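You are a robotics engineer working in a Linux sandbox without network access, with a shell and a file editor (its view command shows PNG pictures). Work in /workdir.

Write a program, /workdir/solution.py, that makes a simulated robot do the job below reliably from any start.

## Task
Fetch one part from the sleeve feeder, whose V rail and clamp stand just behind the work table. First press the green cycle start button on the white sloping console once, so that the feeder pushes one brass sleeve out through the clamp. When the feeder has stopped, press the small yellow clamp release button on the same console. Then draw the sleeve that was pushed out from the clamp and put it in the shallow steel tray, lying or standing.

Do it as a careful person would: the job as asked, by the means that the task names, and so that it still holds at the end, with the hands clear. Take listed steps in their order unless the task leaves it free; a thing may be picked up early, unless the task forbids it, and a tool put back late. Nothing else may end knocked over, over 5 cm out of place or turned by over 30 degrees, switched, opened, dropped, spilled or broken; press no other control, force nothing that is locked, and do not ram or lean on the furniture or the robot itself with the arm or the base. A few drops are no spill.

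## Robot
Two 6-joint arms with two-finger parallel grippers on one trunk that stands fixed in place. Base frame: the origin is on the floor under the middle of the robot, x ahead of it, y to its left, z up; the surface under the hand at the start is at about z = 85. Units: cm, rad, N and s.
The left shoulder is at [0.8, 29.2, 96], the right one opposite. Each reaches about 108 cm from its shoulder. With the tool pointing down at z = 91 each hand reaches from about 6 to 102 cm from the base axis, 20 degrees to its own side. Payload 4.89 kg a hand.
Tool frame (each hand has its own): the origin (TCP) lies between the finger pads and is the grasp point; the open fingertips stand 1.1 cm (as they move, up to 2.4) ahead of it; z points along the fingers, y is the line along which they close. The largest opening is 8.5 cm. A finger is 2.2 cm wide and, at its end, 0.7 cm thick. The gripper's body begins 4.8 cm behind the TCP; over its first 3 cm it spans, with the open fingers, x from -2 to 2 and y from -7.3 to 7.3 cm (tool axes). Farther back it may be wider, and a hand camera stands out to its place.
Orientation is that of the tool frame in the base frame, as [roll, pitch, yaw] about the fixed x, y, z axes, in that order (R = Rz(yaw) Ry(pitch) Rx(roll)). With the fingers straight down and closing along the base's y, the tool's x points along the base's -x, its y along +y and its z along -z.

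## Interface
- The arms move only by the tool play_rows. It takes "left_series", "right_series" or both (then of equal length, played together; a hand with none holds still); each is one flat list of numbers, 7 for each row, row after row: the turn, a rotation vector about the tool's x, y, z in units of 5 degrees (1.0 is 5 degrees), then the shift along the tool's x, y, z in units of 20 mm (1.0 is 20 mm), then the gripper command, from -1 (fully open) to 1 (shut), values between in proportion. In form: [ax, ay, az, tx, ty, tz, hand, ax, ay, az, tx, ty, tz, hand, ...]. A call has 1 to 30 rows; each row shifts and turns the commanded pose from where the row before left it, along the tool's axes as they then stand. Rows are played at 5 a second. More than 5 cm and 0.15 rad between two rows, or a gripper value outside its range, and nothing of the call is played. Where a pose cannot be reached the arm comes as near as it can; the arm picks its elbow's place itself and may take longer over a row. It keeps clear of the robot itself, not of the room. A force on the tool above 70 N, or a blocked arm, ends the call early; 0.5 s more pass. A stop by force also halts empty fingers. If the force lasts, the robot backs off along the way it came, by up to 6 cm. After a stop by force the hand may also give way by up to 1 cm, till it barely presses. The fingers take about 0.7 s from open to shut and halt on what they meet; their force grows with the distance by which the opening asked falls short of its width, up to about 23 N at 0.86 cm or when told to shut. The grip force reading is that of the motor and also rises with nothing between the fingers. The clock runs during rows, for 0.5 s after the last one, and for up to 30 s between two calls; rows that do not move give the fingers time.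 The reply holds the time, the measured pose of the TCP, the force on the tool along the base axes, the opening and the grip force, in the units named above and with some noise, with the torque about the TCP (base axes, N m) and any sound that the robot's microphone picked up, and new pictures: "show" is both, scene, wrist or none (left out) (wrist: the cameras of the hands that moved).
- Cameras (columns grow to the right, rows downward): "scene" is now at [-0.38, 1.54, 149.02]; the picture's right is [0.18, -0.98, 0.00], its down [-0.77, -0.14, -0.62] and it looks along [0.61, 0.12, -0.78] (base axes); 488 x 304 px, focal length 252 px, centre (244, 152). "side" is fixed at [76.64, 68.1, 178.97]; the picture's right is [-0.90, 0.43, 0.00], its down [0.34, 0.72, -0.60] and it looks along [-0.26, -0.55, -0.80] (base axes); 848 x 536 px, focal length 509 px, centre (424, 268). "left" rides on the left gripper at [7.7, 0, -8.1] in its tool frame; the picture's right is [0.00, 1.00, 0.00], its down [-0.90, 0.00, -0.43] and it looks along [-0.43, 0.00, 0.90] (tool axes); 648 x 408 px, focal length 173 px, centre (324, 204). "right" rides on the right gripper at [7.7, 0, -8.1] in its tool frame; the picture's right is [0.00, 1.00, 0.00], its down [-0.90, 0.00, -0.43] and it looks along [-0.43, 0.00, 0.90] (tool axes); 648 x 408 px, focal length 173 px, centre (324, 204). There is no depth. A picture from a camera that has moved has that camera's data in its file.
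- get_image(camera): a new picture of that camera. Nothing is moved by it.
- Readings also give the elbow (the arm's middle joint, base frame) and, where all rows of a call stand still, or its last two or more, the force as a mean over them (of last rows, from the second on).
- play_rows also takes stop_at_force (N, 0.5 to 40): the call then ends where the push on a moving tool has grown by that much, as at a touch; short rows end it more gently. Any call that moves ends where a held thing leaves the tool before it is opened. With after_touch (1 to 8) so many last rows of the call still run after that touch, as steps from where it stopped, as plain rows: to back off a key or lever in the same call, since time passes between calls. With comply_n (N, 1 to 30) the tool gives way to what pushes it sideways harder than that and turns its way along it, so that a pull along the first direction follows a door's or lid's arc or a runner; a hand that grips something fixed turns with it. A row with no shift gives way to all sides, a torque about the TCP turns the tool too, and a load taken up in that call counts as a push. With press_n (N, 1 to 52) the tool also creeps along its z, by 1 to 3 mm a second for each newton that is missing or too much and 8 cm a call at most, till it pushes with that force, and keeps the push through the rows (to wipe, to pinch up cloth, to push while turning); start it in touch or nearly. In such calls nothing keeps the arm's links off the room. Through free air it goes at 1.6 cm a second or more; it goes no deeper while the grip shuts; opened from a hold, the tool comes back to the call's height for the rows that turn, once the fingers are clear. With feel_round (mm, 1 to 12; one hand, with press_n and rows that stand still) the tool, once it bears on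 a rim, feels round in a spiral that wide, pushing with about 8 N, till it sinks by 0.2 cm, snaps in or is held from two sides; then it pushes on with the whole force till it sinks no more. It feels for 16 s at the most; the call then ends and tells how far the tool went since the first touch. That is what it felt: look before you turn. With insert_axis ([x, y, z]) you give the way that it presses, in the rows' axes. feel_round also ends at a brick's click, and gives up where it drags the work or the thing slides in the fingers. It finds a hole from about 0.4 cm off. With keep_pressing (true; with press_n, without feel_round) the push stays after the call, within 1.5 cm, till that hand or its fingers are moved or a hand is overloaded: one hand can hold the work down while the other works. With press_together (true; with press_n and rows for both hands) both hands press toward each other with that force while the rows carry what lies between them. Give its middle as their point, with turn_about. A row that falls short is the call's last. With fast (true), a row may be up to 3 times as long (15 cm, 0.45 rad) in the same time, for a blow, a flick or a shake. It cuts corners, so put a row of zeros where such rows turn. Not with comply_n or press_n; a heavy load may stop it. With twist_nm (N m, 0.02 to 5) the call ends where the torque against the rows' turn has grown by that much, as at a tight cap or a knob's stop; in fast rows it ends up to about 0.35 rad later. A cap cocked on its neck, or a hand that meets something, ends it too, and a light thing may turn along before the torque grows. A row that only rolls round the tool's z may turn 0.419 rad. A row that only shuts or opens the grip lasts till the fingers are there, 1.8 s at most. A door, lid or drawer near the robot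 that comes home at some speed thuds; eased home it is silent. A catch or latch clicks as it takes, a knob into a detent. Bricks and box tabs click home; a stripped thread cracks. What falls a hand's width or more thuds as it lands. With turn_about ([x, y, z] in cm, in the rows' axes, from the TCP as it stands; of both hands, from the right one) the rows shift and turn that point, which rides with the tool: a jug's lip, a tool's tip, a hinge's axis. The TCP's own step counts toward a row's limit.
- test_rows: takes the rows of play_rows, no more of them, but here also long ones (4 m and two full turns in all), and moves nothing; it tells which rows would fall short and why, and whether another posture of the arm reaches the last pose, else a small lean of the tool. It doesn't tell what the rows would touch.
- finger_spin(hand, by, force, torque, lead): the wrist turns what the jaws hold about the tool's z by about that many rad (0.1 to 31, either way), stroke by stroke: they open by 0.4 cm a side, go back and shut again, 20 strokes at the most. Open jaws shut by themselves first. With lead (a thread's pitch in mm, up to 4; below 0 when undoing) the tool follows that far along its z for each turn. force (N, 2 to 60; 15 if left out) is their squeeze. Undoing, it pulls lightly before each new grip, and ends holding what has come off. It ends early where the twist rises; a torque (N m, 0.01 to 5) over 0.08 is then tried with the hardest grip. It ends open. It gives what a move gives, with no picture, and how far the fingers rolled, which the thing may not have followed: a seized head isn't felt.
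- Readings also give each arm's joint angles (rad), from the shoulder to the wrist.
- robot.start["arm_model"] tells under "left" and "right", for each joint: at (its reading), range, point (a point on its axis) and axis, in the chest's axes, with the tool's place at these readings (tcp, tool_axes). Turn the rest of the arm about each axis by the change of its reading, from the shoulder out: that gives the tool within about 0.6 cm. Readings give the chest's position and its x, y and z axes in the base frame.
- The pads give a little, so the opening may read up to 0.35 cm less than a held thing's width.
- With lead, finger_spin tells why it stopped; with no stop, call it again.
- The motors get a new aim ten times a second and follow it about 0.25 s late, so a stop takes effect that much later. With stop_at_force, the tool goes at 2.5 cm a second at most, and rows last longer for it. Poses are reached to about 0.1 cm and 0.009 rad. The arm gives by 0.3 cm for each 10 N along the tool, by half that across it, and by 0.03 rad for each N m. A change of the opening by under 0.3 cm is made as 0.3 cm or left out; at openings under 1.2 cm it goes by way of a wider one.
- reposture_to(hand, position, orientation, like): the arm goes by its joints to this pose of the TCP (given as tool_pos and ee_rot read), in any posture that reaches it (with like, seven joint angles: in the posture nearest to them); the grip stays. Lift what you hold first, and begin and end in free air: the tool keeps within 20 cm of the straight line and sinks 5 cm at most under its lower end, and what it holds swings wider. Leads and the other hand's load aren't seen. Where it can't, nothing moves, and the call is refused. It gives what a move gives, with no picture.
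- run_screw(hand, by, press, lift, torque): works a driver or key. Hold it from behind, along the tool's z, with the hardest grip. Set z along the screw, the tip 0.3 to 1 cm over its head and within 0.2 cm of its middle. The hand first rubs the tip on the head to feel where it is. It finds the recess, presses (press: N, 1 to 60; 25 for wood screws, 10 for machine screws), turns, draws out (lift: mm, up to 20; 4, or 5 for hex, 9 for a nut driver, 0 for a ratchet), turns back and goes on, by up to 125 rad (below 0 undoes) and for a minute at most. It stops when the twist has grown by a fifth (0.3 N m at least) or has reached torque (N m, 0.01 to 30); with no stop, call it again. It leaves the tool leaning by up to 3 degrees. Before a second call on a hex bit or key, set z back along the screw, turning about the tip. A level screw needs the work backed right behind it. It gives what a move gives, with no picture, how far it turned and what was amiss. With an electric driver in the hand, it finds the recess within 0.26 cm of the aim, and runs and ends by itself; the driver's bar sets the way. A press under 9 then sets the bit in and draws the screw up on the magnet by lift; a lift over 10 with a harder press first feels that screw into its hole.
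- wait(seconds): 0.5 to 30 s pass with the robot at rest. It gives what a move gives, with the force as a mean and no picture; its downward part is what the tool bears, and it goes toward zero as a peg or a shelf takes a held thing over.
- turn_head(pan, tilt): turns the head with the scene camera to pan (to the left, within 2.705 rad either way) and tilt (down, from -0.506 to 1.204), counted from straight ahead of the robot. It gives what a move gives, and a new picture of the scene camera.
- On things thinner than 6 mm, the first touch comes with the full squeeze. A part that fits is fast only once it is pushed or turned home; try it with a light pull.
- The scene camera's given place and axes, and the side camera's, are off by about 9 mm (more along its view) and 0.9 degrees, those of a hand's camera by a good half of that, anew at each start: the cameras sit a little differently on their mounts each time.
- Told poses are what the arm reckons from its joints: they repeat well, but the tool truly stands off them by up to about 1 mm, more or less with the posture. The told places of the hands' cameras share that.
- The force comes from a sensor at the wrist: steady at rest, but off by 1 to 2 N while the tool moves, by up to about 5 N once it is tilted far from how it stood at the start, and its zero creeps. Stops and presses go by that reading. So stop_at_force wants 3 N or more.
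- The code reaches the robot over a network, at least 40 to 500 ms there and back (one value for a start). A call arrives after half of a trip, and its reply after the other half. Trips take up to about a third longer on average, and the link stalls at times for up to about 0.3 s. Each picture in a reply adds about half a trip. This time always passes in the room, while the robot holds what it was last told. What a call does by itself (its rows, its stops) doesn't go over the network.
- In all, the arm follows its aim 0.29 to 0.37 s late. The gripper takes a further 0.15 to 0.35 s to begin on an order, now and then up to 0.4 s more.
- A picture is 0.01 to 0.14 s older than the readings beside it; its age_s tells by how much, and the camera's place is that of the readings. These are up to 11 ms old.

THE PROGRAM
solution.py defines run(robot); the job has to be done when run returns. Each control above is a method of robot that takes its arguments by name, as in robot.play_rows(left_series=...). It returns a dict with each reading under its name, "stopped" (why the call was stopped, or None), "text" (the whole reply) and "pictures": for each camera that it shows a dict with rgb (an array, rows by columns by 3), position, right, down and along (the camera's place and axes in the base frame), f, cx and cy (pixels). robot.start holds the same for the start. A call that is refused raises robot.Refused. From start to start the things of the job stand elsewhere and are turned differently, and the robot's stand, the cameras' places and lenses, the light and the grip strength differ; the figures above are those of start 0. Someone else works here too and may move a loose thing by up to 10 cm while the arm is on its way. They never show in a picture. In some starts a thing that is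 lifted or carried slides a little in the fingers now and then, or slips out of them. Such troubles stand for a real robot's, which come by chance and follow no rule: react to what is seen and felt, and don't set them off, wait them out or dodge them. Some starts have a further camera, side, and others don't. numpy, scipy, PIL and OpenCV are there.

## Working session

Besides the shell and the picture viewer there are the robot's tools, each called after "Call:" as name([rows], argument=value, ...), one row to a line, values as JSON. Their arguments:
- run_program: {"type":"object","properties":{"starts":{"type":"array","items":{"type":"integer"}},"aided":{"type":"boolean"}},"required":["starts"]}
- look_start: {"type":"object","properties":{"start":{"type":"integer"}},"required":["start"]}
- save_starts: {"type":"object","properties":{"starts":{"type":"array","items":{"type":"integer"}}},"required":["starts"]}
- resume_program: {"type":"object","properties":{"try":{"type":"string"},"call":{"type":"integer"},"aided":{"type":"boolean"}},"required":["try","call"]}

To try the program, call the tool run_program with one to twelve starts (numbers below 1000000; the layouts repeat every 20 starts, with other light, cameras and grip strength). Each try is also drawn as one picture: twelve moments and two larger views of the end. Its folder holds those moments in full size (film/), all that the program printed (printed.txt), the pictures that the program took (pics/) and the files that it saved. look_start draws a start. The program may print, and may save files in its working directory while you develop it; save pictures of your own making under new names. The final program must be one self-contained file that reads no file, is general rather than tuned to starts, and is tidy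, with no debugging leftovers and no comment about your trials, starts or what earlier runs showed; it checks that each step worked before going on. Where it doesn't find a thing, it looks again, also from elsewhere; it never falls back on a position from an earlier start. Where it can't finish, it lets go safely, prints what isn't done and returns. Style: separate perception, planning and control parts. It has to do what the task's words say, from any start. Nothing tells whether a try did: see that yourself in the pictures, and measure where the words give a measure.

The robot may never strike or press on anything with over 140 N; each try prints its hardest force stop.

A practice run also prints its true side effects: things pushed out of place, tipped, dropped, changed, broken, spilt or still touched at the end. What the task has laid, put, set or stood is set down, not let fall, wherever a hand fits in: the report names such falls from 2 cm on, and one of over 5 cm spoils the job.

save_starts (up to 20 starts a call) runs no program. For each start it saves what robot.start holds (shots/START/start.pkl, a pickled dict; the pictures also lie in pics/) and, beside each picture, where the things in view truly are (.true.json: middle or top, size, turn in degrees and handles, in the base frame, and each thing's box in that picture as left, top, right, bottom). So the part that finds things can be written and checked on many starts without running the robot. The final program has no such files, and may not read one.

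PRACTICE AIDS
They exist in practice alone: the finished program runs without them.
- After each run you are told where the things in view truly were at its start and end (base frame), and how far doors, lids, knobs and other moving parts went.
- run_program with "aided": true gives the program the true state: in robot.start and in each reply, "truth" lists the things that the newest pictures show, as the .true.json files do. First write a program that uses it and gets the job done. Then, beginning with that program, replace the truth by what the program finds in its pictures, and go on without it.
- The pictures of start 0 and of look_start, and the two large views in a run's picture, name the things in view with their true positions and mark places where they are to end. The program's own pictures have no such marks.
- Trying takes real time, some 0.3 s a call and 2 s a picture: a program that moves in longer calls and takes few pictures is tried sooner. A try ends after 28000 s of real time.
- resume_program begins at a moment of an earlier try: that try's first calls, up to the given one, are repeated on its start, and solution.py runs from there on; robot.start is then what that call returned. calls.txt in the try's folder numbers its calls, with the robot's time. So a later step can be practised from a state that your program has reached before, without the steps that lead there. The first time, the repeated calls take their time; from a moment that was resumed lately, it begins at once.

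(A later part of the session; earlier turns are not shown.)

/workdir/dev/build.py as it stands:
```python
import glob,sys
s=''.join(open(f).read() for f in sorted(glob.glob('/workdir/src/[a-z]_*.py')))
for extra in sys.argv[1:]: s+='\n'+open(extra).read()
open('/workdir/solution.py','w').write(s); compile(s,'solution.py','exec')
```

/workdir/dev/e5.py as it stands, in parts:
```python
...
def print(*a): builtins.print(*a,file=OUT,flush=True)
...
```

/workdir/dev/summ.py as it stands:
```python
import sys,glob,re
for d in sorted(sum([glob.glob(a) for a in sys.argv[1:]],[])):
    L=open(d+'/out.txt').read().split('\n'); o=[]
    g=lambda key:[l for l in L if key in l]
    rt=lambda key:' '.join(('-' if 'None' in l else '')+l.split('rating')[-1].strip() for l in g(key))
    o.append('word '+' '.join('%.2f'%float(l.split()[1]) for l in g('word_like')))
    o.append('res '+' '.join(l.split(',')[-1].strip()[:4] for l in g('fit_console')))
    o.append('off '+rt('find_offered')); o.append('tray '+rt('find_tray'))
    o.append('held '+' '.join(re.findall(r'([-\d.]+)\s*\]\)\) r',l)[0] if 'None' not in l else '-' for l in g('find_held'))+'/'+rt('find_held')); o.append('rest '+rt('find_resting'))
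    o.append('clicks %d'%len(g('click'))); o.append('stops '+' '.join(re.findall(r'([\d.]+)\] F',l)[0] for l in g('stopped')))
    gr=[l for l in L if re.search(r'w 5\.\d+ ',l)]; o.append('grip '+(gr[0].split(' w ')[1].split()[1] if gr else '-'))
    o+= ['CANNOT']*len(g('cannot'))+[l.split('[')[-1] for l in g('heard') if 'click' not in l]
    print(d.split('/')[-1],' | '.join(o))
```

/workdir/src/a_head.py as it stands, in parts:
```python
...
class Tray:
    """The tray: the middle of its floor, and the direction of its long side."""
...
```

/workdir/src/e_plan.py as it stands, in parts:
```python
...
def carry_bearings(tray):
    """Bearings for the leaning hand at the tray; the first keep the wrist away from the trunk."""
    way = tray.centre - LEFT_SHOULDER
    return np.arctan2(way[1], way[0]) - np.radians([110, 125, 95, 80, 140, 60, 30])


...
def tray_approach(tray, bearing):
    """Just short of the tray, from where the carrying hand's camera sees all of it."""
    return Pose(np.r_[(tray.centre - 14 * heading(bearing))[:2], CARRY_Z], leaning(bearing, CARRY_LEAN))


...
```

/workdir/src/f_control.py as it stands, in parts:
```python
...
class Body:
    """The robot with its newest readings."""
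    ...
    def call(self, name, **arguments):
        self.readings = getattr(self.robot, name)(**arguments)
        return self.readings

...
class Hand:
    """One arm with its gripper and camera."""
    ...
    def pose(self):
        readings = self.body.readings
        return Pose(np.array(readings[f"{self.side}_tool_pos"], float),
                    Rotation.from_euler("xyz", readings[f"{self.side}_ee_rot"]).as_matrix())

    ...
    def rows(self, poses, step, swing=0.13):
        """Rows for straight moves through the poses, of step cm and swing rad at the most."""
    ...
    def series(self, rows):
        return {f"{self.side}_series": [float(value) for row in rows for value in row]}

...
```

```bash
cd /workdir && python dev/summ.py 'runs/008_*'; for s in 42 50; do echo == $s; awk '/set_opening play_rows right.*w 8/{p=1} p' runs/008_start$s/out.txt | cut -c1-260; done
```

```text
008_start41 word 0.44 0.98 0.98 | res 0.13 | off 1.08 1.12 | tray 0.98 0.98 0.99 | held 0.18/0.80 | rest 0.79 | clicks 2 | stops 87.83 | grip 43.2
008_start42 word 0.47 0.97 0.97 | res 0.10 | off 1.07 1.11 | tray 0.97 0.97 0.96 | held / | rest  | clicks 4 | stops 106.59 | grip 31.4 | CANNOT | CANNOT | CANNOT | CANNOT | CANNOT | CANNOT
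008_start43 word 0.48 0.96 0.96 | res 0.12 | off 1.03 1.06 | tray 0.97 0.90 0.98 | held 0.07/0.59 | rest 0.54 | clicks 2 | stops 87.62 | grip 37.0
008_start44 word 0.46 0.95 0.95 | res 0.19 | off 1.16 1.17 | tray 0.97 0.82 0.99 | held -0.03/0.81 | rest 0.74 | clicks 2 | stops 87.46 | grip 30.9
008_start45 word 0.51 0.95 0.95 | res 0.11 | off 1.06 1.07 | tray 0.87 0.92 0.98 | held -0.06/0.75 | rest 0.51 | clicks 2 | stops 87.9 | grip 34.7
008_start47 word 0.51 0.95 0.95 | res 0.13 | off 1.03 1.07 | tray 0.95 0.94 0.98 | held -0.03/0.73 | rest 0.62 | clicks 2 | stops 87.6 | grip 21.7
008_start50 word 0.41 0.92 0.92 | res 0.16 | off 1.12 1.15 | tray 0.94 0.95 0.99 0.97 0.99 0.99 | held 0.95/0.85 | rest -0.34 -0.34 0.36 | clicks 2 | stops 90.72 | grip 23.9
008_start53 word 0.47 0.96 0.96 | res 0.08 | off 1.09 1.13 | tray 0.98 0.91 0.98 | held 0.45/0.83 | rest 0.82 | clicks 2 | stops 87.93 | grip 25.6
== 42
84.9 set_opening play_rows right [41.94, -41.99, 129.85] F [0.2, -0.3, 0.1] w 8.48 0.0  
86.2 travel play_rows left [97.85, 24.3, 108.13] F [1.0, 0.0, -0.9] w 8.48 0.1  
90.1 feel play_rows left [103.91, 24.34, 104.58] F [1.2, 0.1, -0.8] w 8.48 0.1  
92.7 set_opening play_rows left [103.95, 24.34, 104.61] F [2.3, 0.0, 2.2] w 5.36 31.4  
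97.1 feel play_rows left [103.98, 18.42, 104.6] F [1.6, 0.1, -0.9] w 5.36 31.6  
100.6 travel play_rows left [88.97, 18.29, 106.6] F [0.7, -0.1, -6.2] w 5.36 31.7  
    cannot follow [ 45.26 -14.92  88.55] left hand would fall short: row 8, 9 (row 8: joint 3 at its end (1 is at the shoulder); short by 5.4 cm and 0.367 rad; another posture of the arm reaches the last pose)
    cannot follow [ 45.84 -14.85  88.55] left hand would fall short: row 3, 4, 5, 6, 7, 8, 9, 10, 11, 12, 13, 14, 15 (row 3: joint 6 at its end (1 is at the shoulder); short by 2.6 cm and 0.175 rad; another posture of the arm reaches the last pose)
106.9 travel play_rows left [66.56, -2.63, 106.59] F [1.4, -0.9, 1.9] w 0.0 22.2 stopped in row 16 (left hand): the held thing left the tool; the commanded pose is now the measured one ['heard: thud, click']
108.3 play wait left [66.56, -2.63, 106.59] F [1.2, -0.7, 1.6] w 0.0 22.4  ['heard: click']
109.5 travel play_rows left [66.56, -2.62, 108.5] F [1.3, -1.0, 1.8] w 0.0 22.6  
111.9 set_opening play_rows left [66.56, -2.63, 108.52] F [1.1, -0.8, 1.9] w 8.52 0.0  
114.2 travel play_rows left [66.55, -2.55, 126.02] F [1.4, -0.9, 2.0] w 8.52 0.2  
118.1 locate_loose_sleeve wait left [66.55, -2.56, 126.01] F [1.3, -0.7, 2.0] w 8.52 0.1  
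119.3 travel play_rows right [42.03, -42.03, 130.04] F [0.1, -0.3, 0.0] w 8.48 0.0  
122.2 travel play_rows left [50.03, 15.02, 126.04] F [-0.1, -0.1, 0.5] w 8.52 0.1  
    find_tray Tray(centre=([ 45.6, -17. ,  85.4]), yaw=np.float64(-0.039999999999999106)) rating 0.97
    find_new_brass [([77.5, -3.5, 85. ])] 
    cannot follow [ 82.5 -14.5 108. ] left hand would fall short: row 5, 6 (row 5: joint 3 at its end (1 is at the shoulder); short by 9.5 cm and 0.0 rad; no clear posture reaches the last pose from here)
    find_new_brass [([76.5, -3. , 85. ])] 
    cannot follow [ 81.5 -14.  108. ] left hand would fall short: row 5, 6 (row 5: joint 3 at its end (1 is at the shoulder); short by 6.9 cm and 0.0 rad; no clear posture reaches the last pose from here)
129.7 locate_loose_sleeve wait left [50.06, 15.0, 126.05] F [-0.2, 0.3, 0.4] w 8.52 0.0  
130.9 travel play_rows right [42.02, -42.01, 129.92] F [0.2, -0.1, 0.2] w 8.48 0.1  
132.1 travel play_rows left [49.95, 14.98, 125.93] F [-0.1, 0.0, 0.1] w 8.52 0.1  
    find_tray Tray(centre=([ 45.6, -17. ,  85.4]), yaw=np.float64(-0.039999999999999106)) rating 0.96
    find_new_brass [([77.5, -3.5, 85. ])] 
    cannot follow [ 82.5 -14.5 108. ] left hand would fall short: row 5, 6 (row 5: joint 3 at its end (1 is at the shoulder); short by 9.7 cm and 0.0 rad; no clear posture reaches the last pose from here)
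    find_new_brass [([76.5, -3. , 85. ])] 
    cannot follow [ 81.5 -14.  108. ] left hand would fall short: row 5, 6 (row 5: joint 3 at its end (1 is at the shoulder); short by 7.1 cm and 0.0 rad; no clear posture reaches the last pose from here)
137.1 set_opening play_rows left [49.95, 14.99, 125.93] F [0.0, 0.0, 0.2] w 8.52 0.2  
142.2 feel play_rows left [49.95, 14.98, 135.92] F [-0.3, 0.6, 0.0] w 8.52 0.1  
== 50
65.4 set_opening play_rows right [42.11, -42.13, 129.98] F [0.1, 0.3, 0.1] w 8.53 0.1  
66.3 travel play_rows left [97.69, 34.17, 108.08] F [-1.5, -3.1, 1.8] w 8.48 0.1  
69.8 feel play_rows left [103.67, 34.27, 104.65] F [-1.2, -3.3, 1.8] w 8.48 0.1  
72.1 set_opening play_rows left [103.67, 34.26, 104.68] F [-0.1, -5.5, 1.9] w 5.4 23.9  
76.3 feel play_rows left [103.66, 28.31, 104.66] F [-0.8, -3.6, 1.6] w 5.4 23.4  
79.5 travel play_rows left [88.73, 28.19, 106.61] F [-0.7, -3.8, -4.5] w 5.32 21.6  
84.8 travel play_rows left [56.08, 7.76, 106.41] F [-0.2, 2.4, -6.0] w 5.32 22.2  
    find_held_sleeve Sleeve(mouth=([-0.67, -0.  , -2.  ]), axis=([-0.32,  0.  ,  0.95])) rating 0.85
    find_tray Tray(centre=([43. ,  2.2, 85.4]), yaw=np.float64(1.1580972450961737)) rating 0.95
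90.4 travel play_rows left [42.62, 3.4, 100.32] F [0.3, 1.7, -4.4] w 5.32 21.2  
94.7 feel play_rows left [42.4, 3.38, 91.45] F [0.4, 1.7, -4.3] w 5.32 21.5  
96.4 feel play_rows left [42.41, 3.39, 90.72] F [0.5, 1.1, -4.1] w 5.32 21.6 stopped in row 6 (left hand): the force on the tool changed by as much as was asked; the commanded pose now lies on the row's line, as far along as the tool got 
97.5 play wait left [42.42, 3.38, 90.74] F [0.6, 1.3, -4.1] w 5.32 21.8  
99.2 set_opening play_rows left [42.42, 3.38, 90.74] F [0.3, 1.6, 1.3] w 7.37 0.0  
101.0 travel play_rows left [42.38, 3.36, 108.47] F [-0.1, 1.6, 1.3] w 7.37 0.0  
102.5 set_opening play_rows left [42.38, 3.36, 108.47] F [0.0, 1.7, 1.5] w 8.53 0.1  
105.3 travel play_rows left [47.99, 13.19, 108.06] F [-0.8, 0.1, 0.4] w 8.53 0.1  
108.1 travel play_rows left [48.08, -8.84, 108.0] F [-0.6, 0.8, 0.9] w 8.53 0.1  
    find_tray Tray(centre=([42.8,  2.3, 85.4]), yaw=np.float64(1.1480972450961737)) rating 0.99
    find_resting_sleeve None rating 0.34
112.2 travel play_rows left [48.03, -8.73, 125.99] F [-0.6, 0.6, 0.3] w 8.53 0.1  
115.8 locate_loose_sleeve wait left [48.03, -8.73, 125.99] F [-0.5, 0.3, 0.4] w 8.53 0.1  
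116.7 travel play_rows right [42.0, -41.98, 129.95] F [0.1, 0.2, -0.1] w 8.53 0.1  
118.6 travel play_rows left [49.91, 14.98, 125.91] F [-0.5, 0.1, 0.6] w 8.53 0.1  
    find_tray Tray(centre=([43.1,  2.3, 85.4]), yaw=np.float64(1.1580972450961737)) rating 0.97
    find_new_brass [([43.,  1., 85.])] 
121.4 travel play_rows left [47.94, 11.96, 108.03] F [-0.5, 0.5, 0.8] w 8.53 0.0  
123.5 travel play_rows left [48.07, -10.06, 108.12] F [-0.7, 0.9, 0.8] w 8.53 0.0  
    find_tray Tray(centre=([42.8,  2.2, 85.4]), yaw=np.float64(1.1480972450961737)) rating 0.99
    find_resting_sleeve None rating 0.34
    find_new_brass [([42.5,  5. , 85. ])] 
126.8 travel play_rows left [47.68, 16.05, 107.94] F [0.0, -0.1, 0.0] w 8.53 0.1  
128.9 travel play_rows left [47.4, -6.11, 107.87] F [-0.3, 0.9, 0.2] w 8.53 0.2  
    find_tray Tray(centre=([42.9,  2.2, 85.4]), yaw=np.float64(1.1480972450961737)) rating 0.99
    find_resting_sleeve Sleeve(mouth=([42.95,  2.45, 92.1 ]), axis=([-0., -0., -1.])) rating 0.36
```

View /workdir/runs/008_start42/film.png

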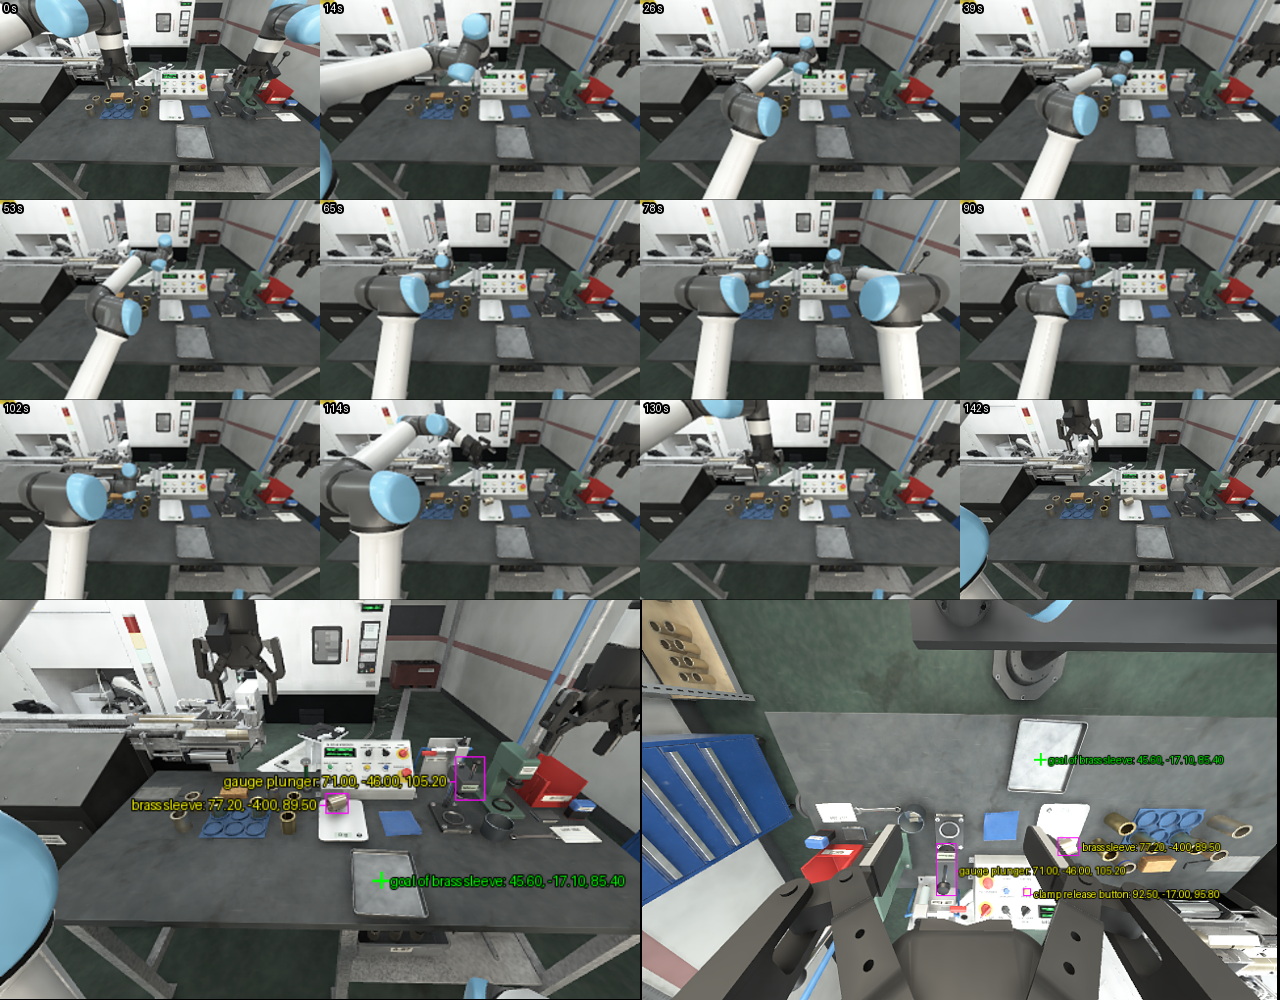

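```bash
cd /workdir && sed -n 52,68p runs/008_start42/calls.txt; sed -n 52,62p runs/008_start50/calls.txt; cat > dev/x_legs.py <<'EOF'

def run(robot):
    body=Body(robot); h=Hand(body,'left'); h.command=1.0
    tray=Tray(np.array(TRAYXY+[85.4]),0); b=carry_bearings(tray)[BI]
    goal=tray_approach(tray,b); rows=h.rows([goal],3.0)
    for i in range(0,len(rows),2):
        r=body.call('play_rows',**h.series(rows[i:i+2]),show='wrist')
        T=[t for t in r['truth'] if t['name']=='brass sleeve']
        c=min([(np.array(t['centre'])-h.pose.position)@h.pose.axes for t in T],key=np.linalg.norm) if T else None
        print(i,'%.1f'%r['clock'],h.pose.position,c,h.width,r['left_grasp_force'],r['stopped'])
        if r['stopped']: break
TRAYXY=[45.6,-17.]; BI=2
EOF
python dev/build.py dev/trace.py dev/x_legs.py
```

```text
52 92.7 s play_rows
53 97.1 s play_rows
54 100.6 s play_rows
55 101.0 s test_rows
56 101.4 s test_rows
57 101.8 s test_rows
58 102.3 s test_rows
59 102.7 s test_rows
60 106.9 s play_rows
61 108.3 s wait
62 109.5 s play_rows
63 111.9 s play_rows
64 114.2 s play_rows
65 118.1 s wait
66 119.3 s play_rows
67 122.2 s play_rows
68 122.5 s get_image
52 72.1 s play_rows
53 76.3 s play_rows
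54 79.5 s play_rows
55 79.5 s test_rows
56 84.8 s play_rows
57 84.9 s get_image
58 90.4 s play_rows
59 94.7 s play_rows
60 96.4 s play_rows
61 97.5 s wait
62 99.2 s play_rows
```

Call:
resume_program(try="008_start42", call=59, aided=true)

```text
start 42: the program ran to its end; ended at 121 s after 11 calls; force stops 0; side effects: rail sleeve is still touched; picture: runs/009_start42/film.png
truly, at the start (base frame, cm): cycle start button middle [92.5, -1.8, 95.8], slid to -0.0 (shut 0.0, open 0.4); clamp release button middle [92.5, -17.0, 95.8], slid to -0.0 (shut 0.0, open 0.4); brass sleeve middle [103.5, 33.3, 104.8], turned -180.0 degrees; blank tray top [45.6, -17.1, 85.4], turned 178.0 degrees; gauge plunger middle [71.0, -46.0, 105.2], slid to -0.0 (shut 0.0, open 5.2); steel tray middle [45.6, -17.1, 86.1], turned 178.0 degrees; turned brass sleeve middle [67.0, 13.0, 88.3], turned 20.0 degrees; cleaning cloth middle [71.0, -27.0, 85.3], its own corners [[64.3, -21.1, 85.1], [64.2, -21.7, 85.3], [64.6, -21.6, 85.4], [64.9, -21.2, 85.6]], 27% lying open; parts scale tare button middle [62.9, -11.5, 86.9], slid to -0.0 (shut 0.0, open 0.2); offcut tin middle [66.0, -58.5, 88.0], turned -90.0 degrees
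truly, at the end (base frame, cm): cycle start button middle [92.5, -1.8, 95.8], slid to -0.0 (shut 0.0, open 0.4); clamp release button middle [92.5, -17.0, 95.8], slid to -0.0 (shut 0.0, open 0.4); brass sleeve middle [58.9, -12.1, 106.5], turned 15.0 degrees; blank tray top [45.6, -17.1, 85.4], turned 178.0 degrees; parts scale tare button middle [62.9, -11.5, 86.9], slid to -0.0 (shut 0.0, open 0.2); parts scale middle [71.5, -6.0, 85.9], turned -90.0 degrees; steel tray middle [45.6, -17.1, 86.1], turned 178.0 degrees; cleaning cloth middle [71.0, -27.0, 85.3], its own corners [[64.3, -21.1, 85.1], [64.2, -21.7, 85.3], [64.6, -21.6, 85.4], [64.9, -21.2, 85.6]], 27% lying open; turned brass sleeve middle [67.0, 13.0, 88.3], turned 20.0 degrees; slide out button middle [87.0, -9.4, 92.2], slid to -0.0 (shut 0.0, open 0.4); ram back button middle [87.0, -17.0, 92.2], slid to -0.0 (shut 0.0, open 0.4); slide back button middle [87.0, -1.8, 92.2], slid to -0.0 (shut 0.0, open 0.4); ram out button middle [87.0, -24.6, 92.2], slid to -0.0 (shut 0.0, open 0.4); turned brass sleeve middle [78.5, 12.0, 88.3], turned 67.0 degrees; clamp button middle [92.5, -9.4, 95.8], slid to -0.0 (shut 0.0, open 0.4); gauge plunger middle [71.0, -46.0, 105.2], slid to -0.0 (shut 0.0, open 5.2)
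truly, parts that move: cycle start button slides from 0 (shut) to 4 (open) mm: -0 at the start, -0 to -0 on the way, -0 at the end; clamp release button slides from 0 (shut) to 4 (open) mm: -0 at the start, -0 to -0 on the way, -0 at the end; gauge plunger slides from 0 (shut) to 52 (open) mm: -0 at the start, -0 to -0 on the way, -0 at the end; parts scale tare button slides from 0 (shut) to 2 (open) mm: -0 at the start, -0 to -0 on the way, -0 at the end; slide back button slides from 0 (shut) to 4 (open) mm: -0 at the start, -0 to -0 on the way, -0 at the end; slide out button slides from 0 (shut) to 4 (open) mm: -0 at the start, -0 to -0 on the way, -0 at the end; clamp button slides from 0 (shut) to 4 (open) mm: -0 at the start, -0 to -0 on the way, -0 at the end; ram back button slides from 0 (shut) to 4 (open) mm: -0 at the start, -0 to -0 on the way, -0 at the end
0 104.1 [ 86.    15.52 106.64] [-2.04  0.07 -0.44] 5.36 31.4 None
2 105.8 [ 83.01  12.8  106.69] [-2.04  0.03 -0.48] 5.36 31.4 None
4 107.4 [ 80.05  10.13 106.67] [-2.01  0.02 -0.5 ] 5.36 31.3 None
6 109.0 [ 77.18   7.39 106.62] [-2.05  0.1   0.05] 5.28 29.4 None
8 110.8 [ 74.12   4.62 106.61] [-1.97  0.07  0.08] 5.28 29.4 None
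10 112.5 [ 71.24   1.88 106.56] [-1.96  0.04  0.03] 5.28 29.9 None
12 114.1 [ 68.2   -0.83 106.52] [-2.03  0.09  0.06] 5.28 29.3 None
14 115.8 [ 65.24  -3.5  106.53] [-2.02  0.05 -0.04] 5.28 29.1 None
16 117.4 [ 62.31  -6.27 106.56] [-2.07  0.04  0.04] 5.28 29.9 None
18 119.0 [ 59.4   -8.94 106.53] [-2.05  0.09  0.07] 5.28 29.4 None
20 120.5 [ 57.88 -10.37 106.6 ] [-2.01  0.1   0.01] 5.28 29.8 None
```

```bash
cd /workdir && sed -i 's/^TRAYXY=.*/TRAYXY=[43.,2.2]; BI=0/' dev/x_legs.py && python dev/build.py dev/trace.py dev/x_legs.py
```

```text
(no output)
```

Call:
resume_program(try="008_start50", call=55, aided=true)

```text
start 50: the program ran to its end; ended at 94 s after 11 calls; force stops 0; side effects: rail sleeve is still touched; picture: runs/010_start50/film.png
truly, at the start (base frame, cm): cycle start button middle [92.5, 8.2, 95.8], slid to -0.0 (shut 0.0, open 0.4); clamp release button middle [92.5, -7.0, 95.8], slid to -0.0 (shut 0.0, open 0.4); brass sleeve middle [103.5, 43.3, 104.8], turned 180.0 degrees; blank tray top [42.9, 2.2, 85.4], turned -114.0 degrees; gauge plunger middle [71.0, -36.0, 105.2], slid to -0.0 (shut 0.0, open 5.2); steel tray middle [42.9, 2.2, 86.1], turned -114.0 degrees; turned brass sleeve middle [67.0, 23.0, 88.3], turned 20.0 degrees; cleaning cloth middle [71.0, -17.0, 85.3], its own corners [[64.3, -11.1, 85.1], [64.2, -11.7, 85.3], [64.6, -11.6, 85.4], [64.9, -11.2, 85.6]], 27% lying open; parts scale tare button middle [62.9, -1.5, 86.9], slid to -0.0 (shut 0.0, open 0.2)
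truly, at the end (base frame, cm): cycle start button middle [92.5, 8.2, 95.8], slid to -0.0 (shut 0.0, open 0.4); clamp release button middle [92.5, -7.0, 95.8], slid to -0.0 (shut 0.0, open 0.4); brass sleeve middle [55.5, 5.5, 105.7], turned -39.0 degrees; blank tray top [42.9, 2.2, 85.4], turned -114.0 degrees; parts scale tare button middle [62.9, -1.5, 86.9], slid to -0.0 (shut 0.0, open 0.2); steel tray middle [42.9, 2.2, 86.1], turned -114.0 degrees; parts scale middle [71.5, 4.0, 85.9], turned -90.0 degrees; turned brass sleeve middle [67.0, 23.0, 88.3], turned 20.0 degrees; turned brass sleeve middle [78.5, 22.0, 88.3], turned 67.0 degrees; slide back button middle [87.0, 8.2, 92.2], slid to -0.0 (shut 0.0, open 0.4); slide out button middle [87.0, 0.6, 92.2], slid to -0.0 (shut 0.0, open 0.4); cleaning cloth middle [71.0, -17.0, 85.3], its own corners [[64.3, -11.1, 85.1], [64.2, -11.7, 85.3], [64.6, -11.6, 85.4], [64.9, -11.2, 85.6]], 27% lying open; ram back button middle [87.0, -7.0, 92.2], slid to -0.0 (shut 0.0, open 0.4); turned brass sleeve middle [74.4, 35.0, 88.9], turned -27.0 degrees; gauge plunger middle [71.0, -36.0, 105.2], slid to -0.0 (shut 0.0, open 5.2); clamp button middle [92.5, 0.6, 95.8], slid to -0.0 (shut 0.0, open 0.4)
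truly, parts that move: cycle start button slides from 0 (shut) to 4 (open) mm: -0 at the start, -0 to -0 on the way, -0 at the end; clamp release button slides from 0 (shut) to 4 (open) mm: -0 at the start, -0 to -0 on the way, -0 at the end; gauge plunger slides from 0 (shut) to 52 (open) mm: -0 at the start, -0 to -0 on the way, -0 at the end; parts scale tare button slides from 0 (shut) to 2 (open) mm: -0 at the start, -0 to -0 on the way, -0 at the end; slide back button slides from 0 (shut) to 4 (open) mm: -0 at the start, -0 to -0 on the way, -0 at the end; slide out button slides from 0 (shut) to 4 (open) mm: -0 at the start, -0 to -0 on the way, -0 at the end; ram back button slides from 0 (shut) to 4 (open) mm: -0 at the start, -0 to -0 on the way, -0 at the end; clamp button slides from 0 (shut) to 4 (open) mm: -0 at the start, -0 to -0 on the way, -0 at the end
0 80.6 [ 85.7   26.27 106.66] [-1.9  -0.05  1.44] 5.32 21.5 None
2 82.7 [ 82.79  24.45 106.48] [-1.88 -0.04  1.44] 5.32 21.3 None
4 84.7 [ 79.71  22.58 106.55] [-1.87 -0.06  1.41] 5.32 21.4 None
6 85.8 [ 76.81  20.7  106.53] [-1.92  0.01  1.45] 5.32 22.0 None
8 86.9 [ 73.83  18.81 106.46] [-1.86 -0.06  1.44] 5.32 21.7 None
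10 88.0 [ 70.75  16.99 106.46] [-1.86  0.03  1.45] 5.32 21.7 None
12 89.2 [ 67.78  15.16 106.48] [-1.86 -0.05  1.44] 5.32 21.9 None
14 90.3 [ 64.79  13.23 106.43] [-1.9  -0.    1.46] 5.32 21.4 None
16 91.4 [ 61.86  11.41 106.5 ] [-1.9   0.    1.38] 5.32 21.6 None
18 92.5 [ 58.84   9.62 106.44] [-1.95 -0.01  1.47] 5.32 21.5 None
20 93.7 [ 55.87   7.72 106.49] [-1.9   0.07  1.44] 5.32 21.5 None
```

```bash
cd /workdir; ls; ls src dev runs; wc -l src/*.py; cat src/a_head.py
```

```text
dev
pics
runs
shots
solution.py
src
start0
dev:
base.py
build.py
c1.py
cal.pkl
carry.py
data.py
e1.py
e2.py
e3.py
e4.py
e5.py
k1.py
kin.py
m.py
s.png
s2.png
scene_all.png
sheet.py
side_a.png
summ.py
t1.py
t10.py
t2.py
t3.py
t4.py
t5.py
t6.py
t7.py
t8.py
t9.py
trace.py
v.py
v1.py
x_legs.py

runs:
002_start0
003_start9
004_start2
005_start10
005_start4
006_start20
006_start21
006_start23
006_start25
006_start26
006_start27
006_start28
006_start29
006_start31
006_start32
006_start34
006_start38
007_start26
007_start29
008_start41
008_start42
008_start43
008_start44
008_start45
008_start47
008_start50
008_start53
009_start42
010_start50

src:
a_head.py
b_console.py
c_sleeve.py
d_tray.py
e_plan.py
f_control.py
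  146 src/a_head.py
  172 src/b_console.py
  132 src/c_sleeve.py
   43 src/d_tray.py
  107 src/e_plan.py
  417 src/f_control.py
 1017 total
"""Fetch one brass sleeve from the sleeve feeder and set it down in the steel tray.

Lengths are in cm, angles in rad and forces in N; positions are in the base frame.
The file has four parts: geometry, perception, planning and control; run() is at the end.
"""
from dataclasses import dataclass
from itertools import product

import cv2
import numpy as np
from scipy import ndimage
from scipy.optimize import least_squares
from scipy.spatial.transform import Rotation

UP = np.array([0.0, 0.0, 1.0])
TABLE_Z = 85.0

# The console. Its axes: ahead (away from the operator), left, up; origin in the green button.
BUTTON_OFFSETS = {"green": 0.0, "yellow": -15.2, "blue": -22.8}  # along its left axis
BUTTON_RADIUS = 1.1
CONSOLE_SLOPE = np.radians(32.7)
DISPLAY_OFFSET = np.array([3.8, -3.0, 2.9])
OUTLET_OFFSET = np.array([11.0, 25.0, 9.0])  # where the search for the feeder's outlet begins

# The sleeve and the tray.
SLEEVE_RADIUS, BORE_RADIUS, SLEEVE_LENGTH = 2.65, 2.0, 6.7
TRAY_HALF = np.array([10.6, 9.35])
TRAY_RIM_Z, TRAY_FLOOR_Z = TABLE_Z + 2.2, TABLE_Z + 0.4

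# The hand.
CAMERA_IN_TOOL = np.array([7.7, 0.0, -8.1])
FULL_OPENING = 8.5


class Unfinished(Exception):
    """A step of the job could not be done."""


class Slipped(Exception):
    """The sleeve has left the fingers."""


# ======================================================================================
# Geometry
# ======================================================================================

def unit(vector):
    vector = np.asarray(vector, float)
    return vector / np.linalg.norm(vector, axis=-1, keepdims=True)


def turn(axis, angle):
    """Rotation matrix for a turn about an axis."""
    return Rotation.from_rotvec(unit(axis) * angle).as_matrix()


def frame(z, x_hint):
    """Axes (as columns) with the given z, and x as near to x_hint as can be."""
    z = unit(z)
    x = unit(np.asarray(x_hint, float) - z * np.dot(x_hint, z))
    return np.column_stack([x, np.cross(z, x), z])


def heading(angle):
    """Level unit vector at this angle from the base's x."""
    return np.stack([np.cos(angle), np.sin(angle), np.zeros_like(angle)], -1)


def grid(*ranges):
    """All points of a regular grid, given (half extent, step) for each axis."""
    ticks = [np.arange(-half, half + step / 2, step) for half, step in ranges]
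    return np.stack(np.meshgrid(*ticks, indexing="ij"), -1).reshape(-1, len(ticks))


@dataclass
class Pose:
    """Place and axes of a hand's tool frame."""
    position: np.ndarray
    axes: np.ndarray

    def point(self, offset):
        return self.position + offset @ self.axes.T

    def shifted(self, offset):
        return Pose(self.position + offset, self.axes)

    def advanced(self, distance):
        return self.shifted(self.axes[:, 2] * distance)


@dataclass
class Console:
    """The console's pose: the middle of the green button, and the way the operator faces."""
    origin: np.ndarray
    yaw: float

    def direction(self, vector):
        return np.asarray(vector, float) @ turn(UP, self.yaw).T

    def point(self, offset):
        return self.origin + self.direction(offset)

    def button(self, colour):
        return self.point([0.0, BUTTON_OFFSETS[colour], 0.0])

    @property
    def push(self):
        """The way in which its buttons are pressed."""
        return self.direction([np.sin(CONSOLE_SLOPE), 0.0, -np.cos(CONSOLE_SLOPE)])

    def on_face(self, left, uphill, depth=0.9):
        """Points of the sloping face, counted from the foot of the green button."""
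        slope = self.direction([np.cos(CONSOLE_SLOPE), 0.0, np.sin(CONSOLE_SLOPE)])
        return (self.origin + depth * self.push + np.multiply.outer(uphill, slope)
                + np.multiply.outer(left, self.direction([0.0, 1.0, 0.0])))


@dataclass
class Sleeve:
    """A sleeve: the middle of its near end face, and its axis from there to the far end."""
    mouth: np.ndarray
    axis: np.ndarray

    @property
    def centre(self):
        return self.mouth + self.axis * SLEEVE_LENGTH / 2

    @property
    def standing(self):
        return abs(self.axis[2]) > 0.7

    def seen_from(self, pose):
        return Sleeve((self.mouth - pose.position) @ pose.axes, self.axis @ pose.axes)


@dataclass
class Tray:
    """The tray: the middle of its floor, and the direction of its long side."""
    centre: np.ndarray
    yaw: float

    def margin(self, point):
        """How far a point lies inside the walls, seen from above."""
        local = (np.asarray(point) - self.centre) @ turn(UP, self.yaw)
        return float(np.min(TRAY_HALF - np.abs(local[:2])))
```

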